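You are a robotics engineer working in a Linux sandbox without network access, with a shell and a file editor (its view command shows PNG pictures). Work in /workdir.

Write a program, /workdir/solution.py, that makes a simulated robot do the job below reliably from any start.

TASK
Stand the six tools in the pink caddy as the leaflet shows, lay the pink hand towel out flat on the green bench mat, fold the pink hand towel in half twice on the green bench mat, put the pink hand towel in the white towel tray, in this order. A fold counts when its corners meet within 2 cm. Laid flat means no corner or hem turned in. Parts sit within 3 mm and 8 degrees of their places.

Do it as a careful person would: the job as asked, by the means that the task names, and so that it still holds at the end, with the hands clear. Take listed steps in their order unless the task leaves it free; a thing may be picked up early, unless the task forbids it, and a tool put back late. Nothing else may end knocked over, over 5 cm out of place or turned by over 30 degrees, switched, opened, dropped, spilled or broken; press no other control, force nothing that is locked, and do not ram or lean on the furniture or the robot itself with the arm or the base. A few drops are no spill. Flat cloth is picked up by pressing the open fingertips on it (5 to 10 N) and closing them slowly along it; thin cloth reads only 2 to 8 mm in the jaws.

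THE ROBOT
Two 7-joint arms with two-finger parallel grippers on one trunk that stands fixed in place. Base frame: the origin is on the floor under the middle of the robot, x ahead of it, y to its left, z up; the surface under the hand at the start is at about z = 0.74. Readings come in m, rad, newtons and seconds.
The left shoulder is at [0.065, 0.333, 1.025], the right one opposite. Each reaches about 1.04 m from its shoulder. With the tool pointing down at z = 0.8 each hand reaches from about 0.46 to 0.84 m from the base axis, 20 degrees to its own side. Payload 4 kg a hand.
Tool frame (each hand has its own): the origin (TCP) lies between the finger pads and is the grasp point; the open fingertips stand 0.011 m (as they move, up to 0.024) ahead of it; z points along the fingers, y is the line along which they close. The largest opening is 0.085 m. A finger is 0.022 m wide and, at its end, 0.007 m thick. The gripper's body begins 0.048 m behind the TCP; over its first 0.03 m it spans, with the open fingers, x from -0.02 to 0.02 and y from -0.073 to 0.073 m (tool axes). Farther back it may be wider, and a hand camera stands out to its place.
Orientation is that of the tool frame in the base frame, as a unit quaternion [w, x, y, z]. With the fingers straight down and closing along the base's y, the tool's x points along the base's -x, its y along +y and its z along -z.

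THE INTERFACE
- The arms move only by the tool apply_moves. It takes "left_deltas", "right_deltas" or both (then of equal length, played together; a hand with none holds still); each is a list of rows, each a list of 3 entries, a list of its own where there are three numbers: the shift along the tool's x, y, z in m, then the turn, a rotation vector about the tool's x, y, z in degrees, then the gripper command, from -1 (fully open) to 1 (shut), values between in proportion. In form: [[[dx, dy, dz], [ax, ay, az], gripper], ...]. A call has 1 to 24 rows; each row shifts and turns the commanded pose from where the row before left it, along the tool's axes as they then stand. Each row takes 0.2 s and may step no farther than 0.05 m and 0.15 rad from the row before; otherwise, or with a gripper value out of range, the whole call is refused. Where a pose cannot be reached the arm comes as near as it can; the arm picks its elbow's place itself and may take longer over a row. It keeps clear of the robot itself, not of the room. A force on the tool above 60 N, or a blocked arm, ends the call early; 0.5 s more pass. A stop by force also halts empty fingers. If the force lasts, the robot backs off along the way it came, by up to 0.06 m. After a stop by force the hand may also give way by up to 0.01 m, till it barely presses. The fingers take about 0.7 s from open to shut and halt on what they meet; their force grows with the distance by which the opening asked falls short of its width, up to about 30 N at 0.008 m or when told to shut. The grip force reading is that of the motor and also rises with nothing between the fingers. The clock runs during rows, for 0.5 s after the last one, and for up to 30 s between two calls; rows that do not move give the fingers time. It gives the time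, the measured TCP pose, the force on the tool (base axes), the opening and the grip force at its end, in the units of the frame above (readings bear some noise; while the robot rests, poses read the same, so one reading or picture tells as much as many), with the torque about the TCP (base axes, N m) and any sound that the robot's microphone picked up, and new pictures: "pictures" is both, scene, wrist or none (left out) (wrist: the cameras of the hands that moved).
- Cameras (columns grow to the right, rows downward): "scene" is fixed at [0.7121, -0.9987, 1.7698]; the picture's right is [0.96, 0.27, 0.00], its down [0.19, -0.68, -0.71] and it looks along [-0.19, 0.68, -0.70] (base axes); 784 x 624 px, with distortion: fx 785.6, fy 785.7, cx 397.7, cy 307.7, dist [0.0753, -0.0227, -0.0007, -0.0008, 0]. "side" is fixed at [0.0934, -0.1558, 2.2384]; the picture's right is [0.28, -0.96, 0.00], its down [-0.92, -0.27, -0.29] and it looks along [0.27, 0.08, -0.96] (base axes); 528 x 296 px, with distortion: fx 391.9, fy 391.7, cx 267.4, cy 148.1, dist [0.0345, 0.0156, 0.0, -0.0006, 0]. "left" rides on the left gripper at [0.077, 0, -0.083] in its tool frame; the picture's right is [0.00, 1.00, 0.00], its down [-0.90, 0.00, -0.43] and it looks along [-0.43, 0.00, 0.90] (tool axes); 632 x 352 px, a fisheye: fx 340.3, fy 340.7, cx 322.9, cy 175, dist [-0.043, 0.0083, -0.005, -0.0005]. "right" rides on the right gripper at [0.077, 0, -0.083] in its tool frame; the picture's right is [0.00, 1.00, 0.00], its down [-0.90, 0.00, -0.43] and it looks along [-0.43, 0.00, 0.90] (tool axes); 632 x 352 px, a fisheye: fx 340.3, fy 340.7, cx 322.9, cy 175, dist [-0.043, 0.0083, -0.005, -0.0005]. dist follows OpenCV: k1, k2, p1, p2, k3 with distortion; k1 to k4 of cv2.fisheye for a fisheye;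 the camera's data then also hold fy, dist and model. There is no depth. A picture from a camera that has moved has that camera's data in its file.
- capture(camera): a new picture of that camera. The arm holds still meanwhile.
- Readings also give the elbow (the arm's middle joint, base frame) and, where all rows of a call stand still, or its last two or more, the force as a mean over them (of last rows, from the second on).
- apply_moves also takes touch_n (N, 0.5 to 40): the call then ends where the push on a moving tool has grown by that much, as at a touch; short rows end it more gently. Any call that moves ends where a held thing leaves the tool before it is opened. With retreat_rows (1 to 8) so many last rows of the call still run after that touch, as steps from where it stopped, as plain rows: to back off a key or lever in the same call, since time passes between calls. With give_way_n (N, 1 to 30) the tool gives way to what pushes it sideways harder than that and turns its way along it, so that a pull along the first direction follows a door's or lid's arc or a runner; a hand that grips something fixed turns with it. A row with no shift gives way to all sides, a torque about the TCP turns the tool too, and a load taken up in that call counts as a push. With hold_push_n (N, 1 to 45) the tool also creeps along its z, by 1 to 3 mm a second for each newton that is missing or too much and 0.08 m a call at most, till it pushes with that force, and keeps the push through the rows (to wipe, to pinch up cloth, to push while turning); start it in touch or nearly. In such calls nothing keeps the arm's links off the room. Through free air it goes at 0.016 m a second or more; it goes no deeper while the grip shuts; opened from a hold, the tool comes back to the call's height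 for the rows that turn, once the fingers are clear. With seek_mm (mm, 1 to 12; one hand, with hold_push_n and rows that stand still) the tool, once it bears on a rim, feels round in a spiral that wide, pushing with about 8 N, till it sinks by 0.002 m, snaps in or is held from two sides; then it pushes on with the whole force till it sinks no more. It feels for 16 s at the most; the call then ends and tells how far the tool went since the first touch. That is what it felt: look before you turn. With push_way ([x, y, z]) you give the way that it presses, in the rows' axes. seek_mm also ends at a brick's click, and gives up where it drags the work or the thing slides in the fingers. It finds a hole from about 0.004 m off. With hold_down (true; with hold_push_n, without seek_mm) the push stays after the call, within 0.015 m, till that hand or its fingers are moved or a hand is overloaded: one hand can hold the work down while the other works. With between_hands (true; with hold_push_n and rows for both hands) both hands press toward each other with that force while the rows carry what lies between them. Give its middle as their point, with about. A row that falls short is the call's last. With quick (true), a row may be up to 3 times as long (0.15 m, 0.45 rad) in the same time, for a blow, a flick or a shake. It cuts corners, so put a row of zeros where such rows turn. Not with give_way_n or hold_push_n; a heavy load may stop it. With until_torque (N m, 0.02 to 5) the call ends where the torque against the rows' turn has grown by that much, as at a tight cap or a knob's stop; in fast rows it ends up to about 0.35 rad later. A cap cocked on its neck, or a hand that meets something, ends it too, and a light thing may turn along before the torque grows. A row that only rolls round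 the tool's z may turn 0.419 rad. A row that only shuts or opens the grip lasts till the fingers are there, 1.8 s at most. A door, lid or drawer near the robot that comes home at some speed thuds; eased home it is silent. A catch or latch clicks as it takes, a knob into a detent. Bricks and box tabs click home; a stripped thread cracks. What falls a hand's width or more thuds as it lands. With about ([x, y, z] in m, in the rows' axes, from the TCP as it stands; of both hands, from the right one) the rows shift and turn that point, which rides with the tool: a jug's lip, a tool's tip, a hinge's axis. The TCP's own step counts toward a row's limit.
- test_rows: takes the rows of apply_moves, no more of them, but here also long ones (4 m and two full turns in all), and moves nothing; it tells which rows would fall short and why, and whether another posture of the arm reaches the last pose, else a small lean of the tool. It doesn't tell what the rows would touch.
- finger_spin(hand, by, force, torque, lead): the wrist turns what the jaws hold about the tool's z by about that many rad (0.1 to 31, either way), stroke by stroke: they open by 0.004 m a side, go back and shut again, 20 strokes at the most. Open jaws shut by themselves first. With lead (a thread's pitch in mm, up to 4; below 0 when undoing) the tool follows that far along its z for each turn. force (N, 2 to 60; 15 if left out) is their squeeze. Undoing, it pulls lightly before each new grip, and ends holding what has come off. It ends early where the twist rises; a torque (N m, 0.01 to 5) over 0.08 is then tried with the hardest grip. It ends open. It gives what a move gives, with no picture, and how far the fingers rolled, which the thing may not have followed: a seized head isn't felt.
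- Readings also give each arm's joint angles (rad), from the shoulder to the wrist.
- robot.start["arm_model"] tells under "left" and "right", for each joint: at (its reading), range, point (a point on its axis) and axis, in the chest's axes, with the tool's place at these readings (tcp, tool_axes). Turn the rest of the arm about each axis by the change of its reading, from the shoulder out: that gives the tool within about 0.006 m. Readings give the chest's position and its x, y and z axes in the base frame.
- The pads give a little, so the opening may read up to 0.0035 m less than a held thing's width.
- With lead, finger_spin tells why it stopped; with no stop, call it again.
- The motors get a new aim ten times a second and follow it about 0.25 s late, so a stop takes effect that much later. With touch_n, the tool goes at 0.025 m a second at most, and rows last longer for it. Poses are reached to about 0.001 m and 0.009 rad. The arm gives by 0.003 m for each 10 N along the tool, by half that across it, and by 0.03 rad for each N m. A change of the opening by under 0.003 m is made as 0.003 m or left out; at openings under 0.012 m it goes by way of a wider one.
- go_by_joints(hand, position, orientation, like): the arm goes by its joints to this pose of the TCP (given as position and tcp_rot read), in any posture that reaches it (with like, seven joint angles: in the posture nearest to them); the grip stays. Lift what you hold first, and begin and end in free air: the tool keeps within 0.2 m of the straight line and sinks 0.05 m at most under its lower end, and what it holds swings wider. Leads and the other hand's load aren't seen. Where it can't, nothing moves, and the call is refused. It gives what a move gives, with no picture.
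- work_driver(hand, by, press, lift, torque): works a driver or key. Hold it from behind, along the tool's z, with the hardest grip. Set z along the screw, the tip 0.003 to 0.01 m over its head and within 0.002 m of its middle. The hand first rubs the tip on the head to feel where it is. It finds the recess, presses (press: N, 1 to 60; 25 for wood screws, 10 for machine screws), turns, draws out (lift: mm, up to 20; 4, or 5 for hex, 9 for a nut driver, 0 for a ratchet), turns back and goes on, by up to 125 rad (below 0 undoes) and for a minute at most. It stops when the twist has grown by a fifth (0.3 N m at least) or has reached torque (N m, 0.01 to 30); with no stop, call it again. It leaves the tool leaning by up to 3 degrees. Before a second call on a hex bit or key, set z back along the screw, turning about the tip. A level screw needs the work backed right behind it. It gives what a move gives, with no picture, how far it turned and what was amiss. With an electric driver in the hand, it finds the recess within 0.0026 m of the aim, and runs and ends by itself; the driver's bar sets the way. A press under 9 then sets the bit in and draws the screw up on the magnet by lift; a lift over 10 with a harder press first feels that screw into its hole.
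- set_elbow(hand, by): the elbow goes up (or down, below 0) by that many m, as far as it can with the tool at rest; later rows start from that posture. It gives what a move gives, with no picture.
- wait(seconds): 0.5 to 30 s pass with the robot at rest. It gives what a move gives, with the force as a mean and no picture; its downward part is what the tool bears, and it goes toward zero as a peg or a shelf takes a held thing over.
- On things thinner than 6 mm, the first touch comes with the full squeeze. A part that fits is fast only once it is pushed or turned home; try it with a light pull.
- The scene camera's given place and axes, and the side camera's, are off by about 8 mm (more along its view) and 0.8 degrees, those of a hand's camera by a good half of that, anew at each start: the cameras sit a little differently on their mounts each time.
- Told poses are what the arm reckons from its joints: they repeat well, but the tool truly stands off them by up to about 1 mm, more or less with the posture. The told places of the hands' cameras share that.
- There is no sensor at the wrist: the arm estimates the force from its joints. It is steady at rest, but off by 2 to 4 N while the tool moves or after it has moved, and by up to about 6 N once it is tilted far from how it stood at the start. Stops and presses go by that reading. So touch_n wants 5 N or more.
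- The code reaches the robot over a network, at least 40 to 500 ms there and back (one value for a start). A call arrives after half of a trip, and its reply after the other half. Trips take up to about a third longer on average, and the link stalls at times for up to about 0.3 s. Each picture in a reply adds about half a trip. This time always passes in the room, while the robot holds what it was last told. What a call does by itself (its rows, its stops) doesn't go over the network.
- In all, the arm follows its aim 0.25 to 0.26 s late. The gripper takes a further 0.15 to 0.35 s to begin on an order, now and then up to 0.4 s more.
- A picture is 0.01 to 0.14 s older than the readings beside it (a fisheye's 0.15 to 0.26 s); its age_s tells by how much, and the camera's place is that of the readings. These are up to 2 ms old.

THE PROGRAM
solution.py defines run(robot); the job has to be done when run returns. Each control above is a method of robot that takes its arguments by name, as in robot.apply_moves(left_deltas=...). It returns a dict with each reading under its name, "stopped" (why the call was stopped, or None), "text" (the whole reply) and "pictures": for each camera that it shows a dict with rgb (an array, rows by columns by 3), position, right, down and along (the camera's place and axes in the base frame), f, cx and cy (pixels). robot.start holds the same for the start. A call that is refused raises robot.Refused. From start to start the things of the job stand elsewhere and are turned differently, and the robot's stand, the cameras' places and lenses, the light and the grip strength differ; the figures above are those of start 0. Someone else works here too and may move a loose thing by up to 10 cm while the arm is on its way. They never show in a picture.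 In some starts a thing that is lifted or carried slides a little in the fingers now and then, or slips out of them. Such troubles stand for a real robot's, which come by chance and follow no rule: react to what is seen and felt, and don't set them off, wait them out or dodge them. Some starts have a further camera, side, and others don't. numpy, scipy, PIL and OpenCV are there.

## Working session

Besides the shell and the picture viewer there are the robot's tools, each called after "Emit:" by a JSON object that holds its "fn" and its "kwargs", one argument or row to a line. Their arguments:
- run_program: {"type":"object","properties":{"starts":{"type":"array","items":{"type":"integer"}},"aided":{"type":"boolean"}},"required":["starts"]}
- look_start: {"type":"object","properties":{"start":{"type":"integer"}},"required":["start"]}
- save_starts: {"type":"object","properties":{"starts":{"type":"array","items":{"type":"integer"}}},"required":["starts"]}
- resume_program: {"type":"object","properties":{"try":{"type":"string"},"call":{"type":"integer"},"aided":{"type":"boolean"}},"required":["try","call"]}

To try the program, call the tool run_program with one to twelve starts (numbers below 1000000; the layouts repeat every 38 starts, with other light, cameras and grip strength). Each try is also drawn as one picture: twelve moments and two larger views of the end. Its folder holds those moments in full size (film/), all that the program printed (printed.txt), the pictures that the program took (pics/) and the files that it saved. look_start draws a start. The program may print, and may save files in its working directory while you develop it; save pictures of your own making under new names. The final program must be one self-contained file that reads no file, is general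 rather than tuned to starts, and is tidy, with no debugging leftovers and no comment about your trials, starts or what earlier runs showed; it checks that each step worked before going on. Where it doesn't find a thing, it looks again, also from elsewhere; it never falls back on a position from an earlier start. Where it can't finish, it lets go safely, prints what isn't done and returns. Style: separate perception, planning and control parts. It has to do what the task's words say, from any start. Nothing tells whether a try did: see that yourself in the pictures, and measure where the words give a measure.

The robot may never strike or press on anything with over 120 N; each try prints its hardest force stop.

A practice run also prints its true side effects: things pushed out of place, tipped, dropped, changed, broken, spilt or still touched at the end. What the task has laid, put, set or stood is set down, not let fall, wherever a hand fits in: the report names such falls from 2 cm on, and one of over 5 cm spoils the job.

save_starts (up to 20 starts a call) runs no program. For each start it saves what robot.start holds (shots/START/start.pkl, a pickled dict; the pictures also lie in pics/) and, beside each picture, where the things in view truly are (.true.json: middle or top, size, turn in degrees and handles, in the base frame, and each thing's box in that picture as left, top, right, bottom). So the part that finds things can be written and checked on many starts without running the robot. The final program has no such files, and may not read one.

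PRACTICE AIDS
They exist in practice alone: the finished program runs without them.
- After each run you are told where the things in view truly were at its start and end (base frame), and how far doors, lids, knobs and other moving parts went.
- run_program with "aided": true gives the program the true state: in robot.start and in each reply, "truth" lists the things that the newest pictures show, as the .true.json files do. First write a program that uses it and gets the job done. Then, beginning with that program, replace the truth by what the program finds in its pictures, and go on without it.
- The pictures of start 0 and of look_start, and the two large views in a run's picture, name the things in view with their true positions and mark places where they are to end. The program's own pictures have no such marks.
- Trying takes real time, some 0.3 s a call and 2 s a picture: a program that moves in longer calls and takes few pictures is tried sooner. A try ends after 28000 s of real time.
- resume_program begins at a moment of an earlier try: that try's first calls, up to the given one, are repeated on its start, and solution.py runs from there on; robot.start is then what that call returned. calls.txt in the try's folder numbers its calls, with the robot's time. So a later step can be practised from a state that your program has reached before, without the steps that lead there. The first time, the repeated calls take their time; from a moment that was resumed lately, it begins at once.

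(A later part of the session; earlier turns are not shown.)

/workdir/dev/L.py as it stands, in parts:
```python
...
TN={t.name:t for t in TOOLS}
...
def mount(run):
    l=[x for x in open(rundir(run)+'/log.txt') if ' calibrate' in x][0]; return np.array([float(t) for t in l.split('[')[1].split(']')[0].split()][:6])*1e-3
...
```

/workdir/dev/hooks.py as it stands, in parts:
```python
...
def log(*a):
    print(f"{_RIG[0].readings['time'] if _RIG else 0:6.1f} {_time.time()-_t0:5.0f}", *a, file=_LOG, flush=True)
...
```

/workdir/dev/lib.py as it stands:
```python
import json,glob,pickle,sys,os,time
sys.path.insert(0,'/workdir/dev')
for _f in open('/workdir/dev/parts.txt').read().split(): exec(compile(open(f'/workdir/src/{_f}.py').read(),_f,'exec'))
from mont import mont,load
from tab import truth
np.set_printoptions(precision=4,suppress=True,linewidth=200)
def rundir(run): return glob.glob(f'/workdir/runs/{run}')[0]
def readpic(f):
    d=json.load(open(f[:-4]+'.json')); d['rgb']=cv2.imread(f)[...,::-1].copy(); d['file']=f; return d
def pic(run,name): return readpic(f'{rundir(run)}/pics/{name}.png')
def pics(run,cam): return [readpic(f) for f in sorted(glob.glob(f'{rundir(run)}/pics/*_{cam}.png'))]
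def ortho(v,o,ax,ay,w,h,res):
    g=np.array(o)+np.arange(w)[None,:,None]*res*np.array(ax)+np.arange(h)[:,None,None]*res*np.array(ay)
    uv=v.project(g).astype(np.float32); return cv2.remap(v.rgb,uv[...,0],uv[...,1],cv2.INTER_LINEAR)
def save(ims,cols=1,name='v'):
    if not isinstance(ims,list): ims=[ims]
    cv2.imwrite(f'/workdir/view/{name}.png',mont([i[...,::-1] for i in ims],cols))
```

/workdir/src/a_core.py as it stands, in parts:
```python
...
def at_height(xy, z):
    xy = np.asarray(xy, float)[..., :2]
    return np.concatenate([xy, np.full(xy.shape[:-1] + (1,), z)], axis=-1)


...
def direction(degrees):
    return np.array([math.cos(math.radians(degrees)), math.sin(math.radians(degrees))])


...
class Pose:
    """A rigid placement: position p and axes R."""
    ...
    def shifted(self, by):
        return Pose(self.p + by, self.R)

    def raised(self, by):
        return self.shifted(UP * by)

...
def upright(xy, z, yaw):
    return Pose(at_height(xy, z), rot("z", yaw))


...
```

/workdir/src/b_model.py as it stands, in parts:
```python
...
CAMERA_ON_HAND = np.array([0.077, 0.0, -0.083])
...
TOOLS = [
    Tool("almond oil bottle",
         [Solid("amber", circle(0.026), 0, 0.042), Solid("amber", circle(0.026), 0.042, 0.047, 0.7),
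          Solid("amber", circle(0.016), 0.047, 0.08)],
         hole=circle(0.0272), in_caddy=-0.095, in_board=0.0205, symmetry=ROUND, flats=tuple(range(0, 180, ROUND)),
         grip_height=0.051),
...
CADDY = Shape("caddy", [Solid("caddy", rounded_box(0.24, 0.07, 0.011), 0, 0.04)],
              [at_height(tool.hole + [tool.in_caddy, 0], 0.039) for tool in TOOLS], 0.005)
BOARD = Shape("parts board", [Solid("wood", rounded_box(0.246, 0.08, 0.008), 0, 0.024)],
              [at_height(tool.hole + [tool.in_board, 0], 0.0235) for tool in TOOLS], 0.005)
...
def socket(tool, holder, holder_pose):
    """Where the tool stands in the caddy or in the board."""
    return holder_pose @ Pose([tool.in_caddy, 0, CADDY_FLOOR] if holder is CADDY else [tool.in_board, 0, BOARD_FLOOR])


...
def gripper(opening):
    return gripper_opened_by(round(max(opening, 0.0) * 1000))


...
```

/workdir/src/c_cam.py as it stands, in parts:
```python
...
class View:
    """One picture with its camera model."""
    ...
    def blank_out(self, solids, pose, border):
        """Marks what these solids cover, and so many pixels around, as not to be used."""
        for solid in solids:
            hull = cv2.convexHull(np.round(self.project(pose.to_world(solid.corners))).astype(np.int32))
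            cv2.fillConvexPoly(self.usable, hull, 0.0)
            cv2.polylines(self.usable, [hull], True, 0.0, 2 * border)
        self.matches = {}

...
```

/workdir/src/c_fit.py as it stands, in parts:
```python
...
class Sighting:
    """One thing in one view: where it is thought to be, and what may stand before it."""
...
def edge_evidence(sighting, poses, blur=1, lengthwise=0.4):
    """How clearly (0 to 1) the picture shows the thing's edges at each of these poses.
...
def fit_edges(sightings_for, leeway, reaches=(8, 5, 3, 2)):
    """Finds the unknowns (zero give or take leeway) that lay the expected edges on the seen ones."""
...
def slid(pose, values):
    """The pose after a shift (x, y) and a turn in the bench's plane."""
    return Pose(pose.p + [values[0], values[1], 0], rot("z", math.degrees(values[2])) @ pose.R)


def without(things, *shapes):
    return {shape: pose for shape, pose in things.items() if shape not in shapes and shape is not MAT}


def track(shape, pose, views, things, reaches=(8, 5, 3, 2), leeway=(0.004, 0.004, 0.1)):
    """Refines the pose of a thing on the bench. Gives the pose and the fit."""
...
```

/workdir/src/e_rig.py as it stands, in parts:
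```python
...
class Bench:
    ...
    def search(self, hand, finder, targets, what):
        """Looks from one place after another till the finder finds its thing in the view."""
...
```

```bash
cd /workdir; ls runs/068_start119/pics | head -8; ls runs/068_start119/pics | wc -l; sed -n '/plan dusting/,/plan glass/p' runs/068_start119/log.txt | cut -c1-210 | head -70; cat runs/068_start119/pics/$(ls runs/068_start119/pics | grep left.json | head -3 | tail -1)
```

```text
000_left.json
000_left.png
000_right.json
000_right.png
000_scene.json
000_scene.png
000_side.json
000_side.png
138
 140.8   295 plan dusting brush (Grip(turn=0, pitch=0, height=0.07), 180)
 144.3   300   #55 go_by   | l [0.5774, 0.3322, 0.9273] e=[-0.6  0.2  0.3] [-0.  -0.2 -0.1] F=[-0.5, -1.7, -0.5] w=0.0853 gf=0.0  
 144.3   302   #56 capture left
 144.3   302 track parts board 178 / 183 [0.2 0.9 1.4] [0.5742 0.223  0.74  ] yaw -92.2 z [0. 0. 1.] TRUE [0.574, 0.222, 0.752] yaw -92.0 tilt 0 z [0.74, 0.764]
 144.3   302 track dusting brush 82 / 224 [ 0.5 -0.   7.6] [0.5782 0.3264 0.744 ] yaw -91.8 z [0. 0. 1.] TRUE [0.578, 0.325, 0.793] yaw -92.0 tilt 0 z [0.744, 0.843]
 144.3   302 track glass nail file 40 / 60 [ 0.6  0.1 -0.5] [0.5724 0.1607 0.744 ] yaw -92.3 z [0. 0. 1.] TRUE [0.571, 0.16, 0.806] yaw -92.0 tilt 0 z [0.744, 0.869]
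 144.3   302 track balm stick 46 / 67 [-0.2 -0.2  1.6] [0.5765 0.2831 0.744 ] yaw -92.2 z [0. 0. 1.] TRUE [0.576, 0.282, 0.781] yaw -92.0 tilt 0 z [0.744, 0.818]
 144.3   302 track corrector pen 81 / 114 [ 0.3 -2.8 -0.8] [0.5744 0.2403 0.744 ] yaw -92.3 z [0. 0. 1.] TRUE [0.576, 0.242, 0.8] yaw -92.0 tilt 0 z [0.744, 0.856]
 146.4   305   #57 apply 1  | l [0.5778, 0.332, 0.9272] e=[-0.2  0.   0.2] [ 0.   0.  -0.1] F=[-0.6, -1.5, -0.5] w=0.0422 gf=0.2  
 147.8   308   #58 apply 3  | l [0.5771, 0.3268, 0.8752] e=[-0.7  0.4 -0.4] [ 0.1 -0.1 -0.1] F=[-0.8, -0.5, 3.6] w=0.0422 gf=0.0  
 147.8   310   #59 capture left
 147.8   310 track dusting brush 64 / 227 [ 0.5 -0.1  1.3] [0.5783 0.3263 0.744 ] yaw -92.1 z [0. 0. 1.] TRUE [0.578, 0.325, 0.793] yaw -92.0 tilt 0 z [0.744, 0.843]
 150.8   314   #60 apply 9 {'touch_n': 9} | l [0.5778, 0.3267, 0.8371] e=[0.  0.3 0. ] [-0.  -0.2 -0.1] F=[0.4, -0.2, 1.4] w=0.0422 gf=0.1  
 153.9   319   #61 apply 7  | l [0.5777, 0.3267, 0.8371] e=[-0.1  0.3  0. ] [-0.  -0.2 -0.1] F=[0.5, -0.1, 1.3] w=0.0269 gf=26.8  
 155.2   322   #62 apply 3  | l [0.5784, 0.3265, 0.8674] e=[ 0.7 -0.2  0.3] [ 0.   0.2 -0. ] F=[-3.9, 0.1, -2.0] w=0.0269 gf=26.9  
 157.4   327   #63 apply 6  | l [0.5783, 0.3269, 0.995] e=[-0.1  0.4  0.9] [0. 0. 0.] F=[-1.1, 0.6, 0.6] w=0.0269 gf=26.5  
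 160.6   333   #64 go_by   | l [0.7254, 0.3159, 0.9937] e=[-0.  -0.2 -0.4] [-0.2 -0.1 -0.1] F=[-2.0, -1.0, 1.1] w=0.0269 gf=26.9  
 160.6   335   #65 capture left
 160.6   336 INHAND dusting brush true-nominal [-0.4 -1.5  0.4] true-fit [-0.4 -1.5 -0.6] fit tip [0. 0. 0.] tilt 0 yaw 0.4
 160.6   336 track caddy 184 / 199 [ 0.3  0.5 -3.3] [0.7319 0.2996 0.74  ] yaw 69.4 z [0. 0. 1.] TRUE [0.731, 0.299, 0.76] yaw 70.0 tilt 0 z [0.74, 0.78]
 163.9   342   #66 apply 6  | l [0.7383, 0.3163, 0.8843] e=[0.2 0.1 0.2] [-0.3 -0.1 -0.3] F=[-1.2, -1.3, -0.2] w=0.0269 gf=26.8  
 163.9   345   #67 capture left
 163.9   346 INHAND dusting brush true-nominal [-0.4 -1.9  0.8] true-fit [-0.4 -1.9 -0.2] fit tip [0. 0. 0.] tilt 0 yaw 0.4
 163.9   346 track caddy 120 / 135 [ 0.1 -0.3  3.8] [0.732  0.2993 0.74  ] yaw 69.6 z [0. 0. 1.] TRUE [0.731, 0.299, 0.76] yaw 70.0 tilt 0 z [0.74, 0.78]
 168.2   353   #68 apply 11 {'touch_n': 8} | l [0.7379, 0.3164, 0.8453] e=[-0.3  0.4  3.2] [-0.2 -0.1 -0. ] F=[-1.9, -0.4, 5.5] w=0.0269 gf=26.2  
 170.8   358   #69 apply 4  | l [0.7378, 0.3164, 0.8452] e=[-0.4  0.4  3.1] [-0.2 -0.1 -0. ] F=[-0.9, -0.5, 1.5] w=0.0425 gf=0.0  
 172.3   360   #70 apply 4  | l [0.738, 0.3165, 0.9232] e=[0.2 0.1 0.5] [0. 0. 0.] F=[0.2, -0.6, -0.4] w=0.0425 gf=0.0  
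 174.3   362   #71 apply 3  | l [0.738, 0.3166, 0.9228] e=[0.2 0.2 0.1] [-0.   0.  -0.1] F=[0.6, -0.4, -0.2] w=0.0847 gf=0.1  
 174.3   365   #72 capture left
 174.3   365 track dusting brush 31 / 200 [ 0.5  0.8 -1.2] [0.7386 0.3165 0.752 ] yaw 69.5 z [0. 0. 1.] TRUE [0.738, 0.314, 0.802] yaw -110.0 tilt 0 z [0.752, 0.851]
 174.3   365 SETBACK the dusting brush does not stand in its socket
 178.8   371   #73 go_by   | l [0.6683, 0.2592, 1.0631] e=[-0.2 -0.2  0.3] [ 0.  -0.2 -0. ] F=[0.9, -0.4, 0.8] w=0.0847 gf=0.0  
 178.8   373   #74 capture left
 178.8   374 find caddy [0.733  0.3002 0.74  ] yaw 69.7 z [0. 0. 1.] TRUE [0.731, 0.299, 0.76] yaw 70.0 tilt 0 z [0.74, 0.78]
 178.8   374 find parts board [0.5752 0.2227 0.74  ] yaw -92.1 z [0. 0. 1.] TRUE [0.574, 0.222, 0.752] yaw -92.0 tilt 0 z [0.74, 0.764]
 188.6   387   #75 go_by   | l [0.5527, 0.2143, 0.987] e=[-0.  -0.3 -0. ] [ 0.1  0.  -0.1] F=[-0.7, -0.1, 0.9] w=0.0847 gf=0.0  
 188.6   390   #76 capture left
 193.9   397   #77 go_by   | l [0.5792, 0.1987, 0.987] e=[-0.1 -0.5 -0. ] [-0.2 -0.   0.2] F=[-0.4, -0.6, -0.3] w=0.0847 gf=0.0  
 193.9   400   #78 capture left
 199.2   407   #79 go_by   | l [0.5993, 0.2228, 0.9873] e=[0.2 0.1 0.3] [-0.2  0.   0.1] F=[-2.8, -1.2, 1.2] w=0.0847 gf=0.1  
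 199.2   411   #80 capture left
 199.2   411 find parts board [0.5743 0.2223 0.74  ] yaw -92.2 z [0. 0. 1.] TRUE [0.574, 0.222, 0.752] yaw -92.0 tilt 0 z [0.74, 0.764]
 199.2   413 find dusting brush [0.7391 0.3161 0.752 ] yaw 69.6 z [0. 0. 1.] TRUE [0.738, 0.314, 0.802] yaw -110.0 tilt 0 z [0.752, 0.851]
 199.2   416 find glass nail file [0.572  0.1606 0.744 ] yaw -92.1 z [0. 0. 1.] TRUE [0.571, 0.16, 0.806] yaw -92.0 tilt 0 z [0.744, 0.869]
 199.2   418 find balm stick [0.5764 0.2833 0.744 ] yaw -92.2 z [0. 0. 1.] TRUE [0.576, 0.282, 0.781] yaw -92.0 tilt 0 z [0.744, 0.818]
 199.2   421 find corrector pen [0.5742 0.243  0.744 ] yaw -92.1 z [0. 0. 1.] TRUE [0.576, 0.242, 0.8] yaw -92.0 tilt 0 z [0.744, 0.856]
 199.2   422 plan glass nail file (Grip(turn=0, pitch=0, height=0.07), 180)
{"position": [0.5738, 0.1894, 1.1609], "right": [-1.0, -0.0041, 0.0002], "down": [-0.0039, 0.9716, 0.2367], "along": [-0.0012, 0.2367, -0.9716], "f": 340.3, "cx": 322.9, "cy": 175.0, "fy": 340.7, "dist": [-0.043, 0.0083, -0.005, -0.0005], "model": "fisheye", "age_s": 0.216}
```

```bash
cd /workdir; cat >> src/c_find.py <<'EOF'


def seen_at(tool, pose, view, things):
    """How clearly (0 to 1) the view shows a tool within a millimetre or two of a pose; None if it is out of sight."""
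    def sighting(x):
        return Sighting(view, tool, slid(pose, x), without(things, tool), by_colour=False)

    fit = fit_edges(lambda x: [sighting(x)], (0.0008, 0.0008, 0.1 if tool.creased else 0.01), (4, 3, 2))
    return edge_evidence(sighting(fit.values), [slid(pose, fit.values)])[0] if fit.expected >= 30 else None
EOF
cat > dev/t33.py <<'EOF'
exec(open('/workdir/dev/L.py').read())
import re
rng=np.random.default_rng(0); R={}
M=np.array([[0,1,0],[-0.9,0,-0.43],[-0.43,0,0.9]]).T; u,_,v=np.linalg.svd(M); M=u@v
for d in sorted(glob.glob('/workdir/runs/'+sys.argv[1])):
    run=d.split('/')[-1]; P=sorted(glob.glob(d+'/pics/*_left.png')); g=View(readpic(P[0])).grey; me=mount(run); k=0; w=0.085; W={}; view=None
    for l in open(d+'/log.txt'):
        if 'TOWEL' in l: break
        m=re.search(r'\| l .* w=(\S+)',l)
        if m: w=float(m[1])
        if 'capture left' in l: k+=1; view=None
        m=re.search(r'(find|track) (.*?) (?:\d+ / \d+ \[.*?\] )?\[(.*?)\] yaw (\S+) z \[(.*?)\] TRUE \[(.*?)\] yaw (\S+) tilt (\d+)',l)
        if not m: continue
        sh={**TN,'caddy':CADDY,'parts board':BOARD}[m[2]]
        if float(m[5].split()[2])<0.9: W.pop(sh,None); continue
        p=np.array(m[3].split(),float); W[sh]=upright(p,p[2],float(m[4]))
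        if m[1]=='find' or sh not in TOOLS: continue
        if view is None:
            view=View(readpic(P[k]),me,g); Rh=view.told.R@M.T; view.blank_out(gripper(w).solids[:6],Pose(view.told.p-Rh@CAMERA_ON_HAND,Rh),3)
        t=np.array(m[6].split(','),float); ok=np.linalg.norm(t[:2]-p[:2])<0.005 and int(m[8])<4
        seated=abs(p[2]-0.752)<1e-3
        Q=socket(sh,CADDY,W[CADDY]) if seated else W[sh]
        e=seen_at(sh,Q,view,W)
        if e is None: continue
        neg=[seen_at(sh,Q.raised(-0.015),view,W)] if seated else [seen_at(sh,Q.shifted(at_height(direction(rng.uniform(0,360))*0.03,0)),view,W)]
        R.setdefault((sh.name,seated),[]).append((e,neg[0] or 0,ok,run,k))
for key,v in sorted(R.items()):
    print(key,len(v)); print('  pos',' '.join('%.0f'%(100*x) for x in sorted(x[0] for x in v if x[2])[:14]),'| bad',' '.join('%.0f'%(100*x[0]) for x in v if not x[2]),'| neg',' '.join('%.0f'%(100*x) for x in sorted(x[1] for x in v)[::-1][:14]))
EOF
timeout 500 python3 dev/t33.py '068_*'
```

```text
('almond oil bottle', np.False_) 22
  pos 92 93 93 94 94 94 94 94 94 95 95 95 95 95 | bad  | neg 52 45 44 42 41 40 38 35 33 31 30 29 29 29
('almond oil bottle', np.True_) 10
  pos 91 93 93 94 94 95 96 96 96 97 | bad  | neg 67 65 63 62 62 61 59 58 57 54
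('balm stick', np.False_) 51
  pos 76 78 78 78 78 79 80 80 82 83 83 84 84 84 | bad  | neg 46 46 45 45 44 41 38 35 33 33 33 32 31 31
('balm stick', np.True_) 10
  pos 79 81 82 92 94 95 95 96 96 96 | bad  | neg 75 72 72 71 71 70 70 69 61 51
('corrector pen', np.False_) 71
  pos 79 79 80 81 81 82 83 85 85 85 85 86 86 87 | bad  | neg 71 64 58 57 56 47 47 46 45 43 41 38 37 36
('corrector pen', np.True_) 10
  pos 80 87 88 89 91 91 93 94 96 96 | bad  | neg 77 76 74 74 73 73 73 73 69 67
('dusting brush', np.False_) 46
  pos 71 72 74 75 75 75 75 75 76 78 78 79 79 79 | bad  | neg 63 59 52 50 50 47 46 42 42 42 41 41 41 40
('dusting brush', np.True_) 12
  pos 60 62 74 75 76 78 78 81 83 | bad 26 60 29 | neg 69 68 67 66 62 61 60 60 51 49 44 39
('glass nail file', np.False_) 52
  pos 72 72 75 75 78 79 81 83 84 84 85 85 86 87 | bad  | neg 64 61 47 44 43 41 40 39 39 39 37 31 30 30
('glass nail file', np.True_) 10
  pos 48 69 73 78 85 87 90 91 93 95 | bad  | neg 94 90 90 89 88 81 74 72 68 45
('shine block', np.False_) 31
  pos 84 91 96 96 96 96 97 97 97 97 97 97 97 97 | bad  | neg 52 51 49 49 47 46 44 42 42 41 41 40 38 37
('shine block', np.True_) 11
  pos 35 84 97 97 97 97 97 97 97 97 97 | bad  | neg 83 80 77 77 74 73 71 70 70 69 41
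```

```bash
cd /workdir; cat > dev/t34.py <<'EOF'
exec(open('/workdir/dev/L.py').read())
import re
R={}
M=np.array([[0,1,0],[-0.9,0,-0.43],[-0.43,0,0.9]]).T; u,_,v=np.linalg.svd(M); M=u@v
for d in sorted(glob.glob('/workdir/runs/'+sys.argv[1])):
    run=d.split('/')[-1]; P=sorted(glob.glob(d+'/pics/*_left.png')); g=View(readpic(P[0])).grey; me=mount(run); k=0; w=0.085; W={}; view=None; last=None
    for l in open(d+'/log.txt'):
        if 'TOWEL' in l: break
        m=re.search(r'\| l .* w=(\S+)',l)
        if m: w=float(m[1])
        if 'capture left' in l: k+=1; view=None
        m=re.search(r'(find|track) (.*?) (?:\d+ / \d+ \[.*?\] )?\[(.*?)\] yaw (\S+) z \[(.*?)\] TRUE \[(.*?)\] yaw (\S+) tilt (\d+)',l)
        if not m: continue
        sh={**TN,'caddy':CADDY,'parts board':BOARD}[m[2]]
        if float(m[5].split()[2])<0.9: W.pop(sh,None); continue
        p=np.array(m[3].split(),float); W[sh]=upright(p,p[2],float(m[4]))
        if m[1]=='find' or sh not in TOOLS or abs(p[2]-0.744)>1e-3 or w>0.07: continue
        view=View(readpic(P[k]),me,g); Rh=view.told.R@M.T; view.blank_out(gripper(w).solids[:6],Pose(view.told.p-Rh@CAMERA_ON_HAND,Rh),3)
        t=np.array(m[6].split(','),float)
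        if 'pen' in sh.name: t=t-W[sh].R@[0,0.0023,0]
        B,fit=track(BOARD,W[BOARD],[view],W,leeway=(0.002,0.002,0.02))
        e=lambda q:(Rh.T@((q-t)*[1,1,0]))[:2]*1e3
        R.setdefault(sh.name,[]).append([*e(p),*e(socket(sh,BOARD,W[BOARD]).p),*e(socket(sh,BOARD,B).p),fit.expected])
np.set_printoptions(precision=1,suppress=True)
for key,v in sorted(R.items()):
    v=np.array(v); print(key,len(v),'mean',v.mean(axis=0),'rms',np.sqrt((v**2).mean(axis=0))[:6],'min n',v[:,6].min())
EOF
timeout 500 python3 dev/t34.py '068_*'
```

```text
almond oil bottle 1 mean [  0.3   1.4   1.7   1.2   0.8   1.6 101. ] rms [0.3 1.4 1.7 1.2 0.8 1.6] min n 101.0
balm stick 10 mean [ -0.1   0.9   0.6   0.1   0.8   0.6 116.8] rms [0.6 1.1 0.9 1.  1.  1. ] min n 108.0
corrector pen 10 mean [ -1.5   0.6   0.1   0.3   0.    0.4 266.6] rms [1.8 1.1 1.3 0.7 1.5 0.8] min n 158.0
dusting brush 4 mean [ 0.6 -0.1  0.3  0.1 -0.1  0.2 98. ] rms [0.8 0.4 0.6 0.6 0.5 0.5] min n 97.0
glass nail file 10 mean [  1.3   0.6   0.4   0.2   0.2   0.3 148.8] rms [1.9 0.9 0.7 0.8 0.7 0.8] min n 140.0
shine block 4 mean [ -0.7  -0.   -1.    0.1  -1.4  -0.1 110. ] rms [0.9 0.7 1.  0.7 1.5 0.9] min n 102.0
```

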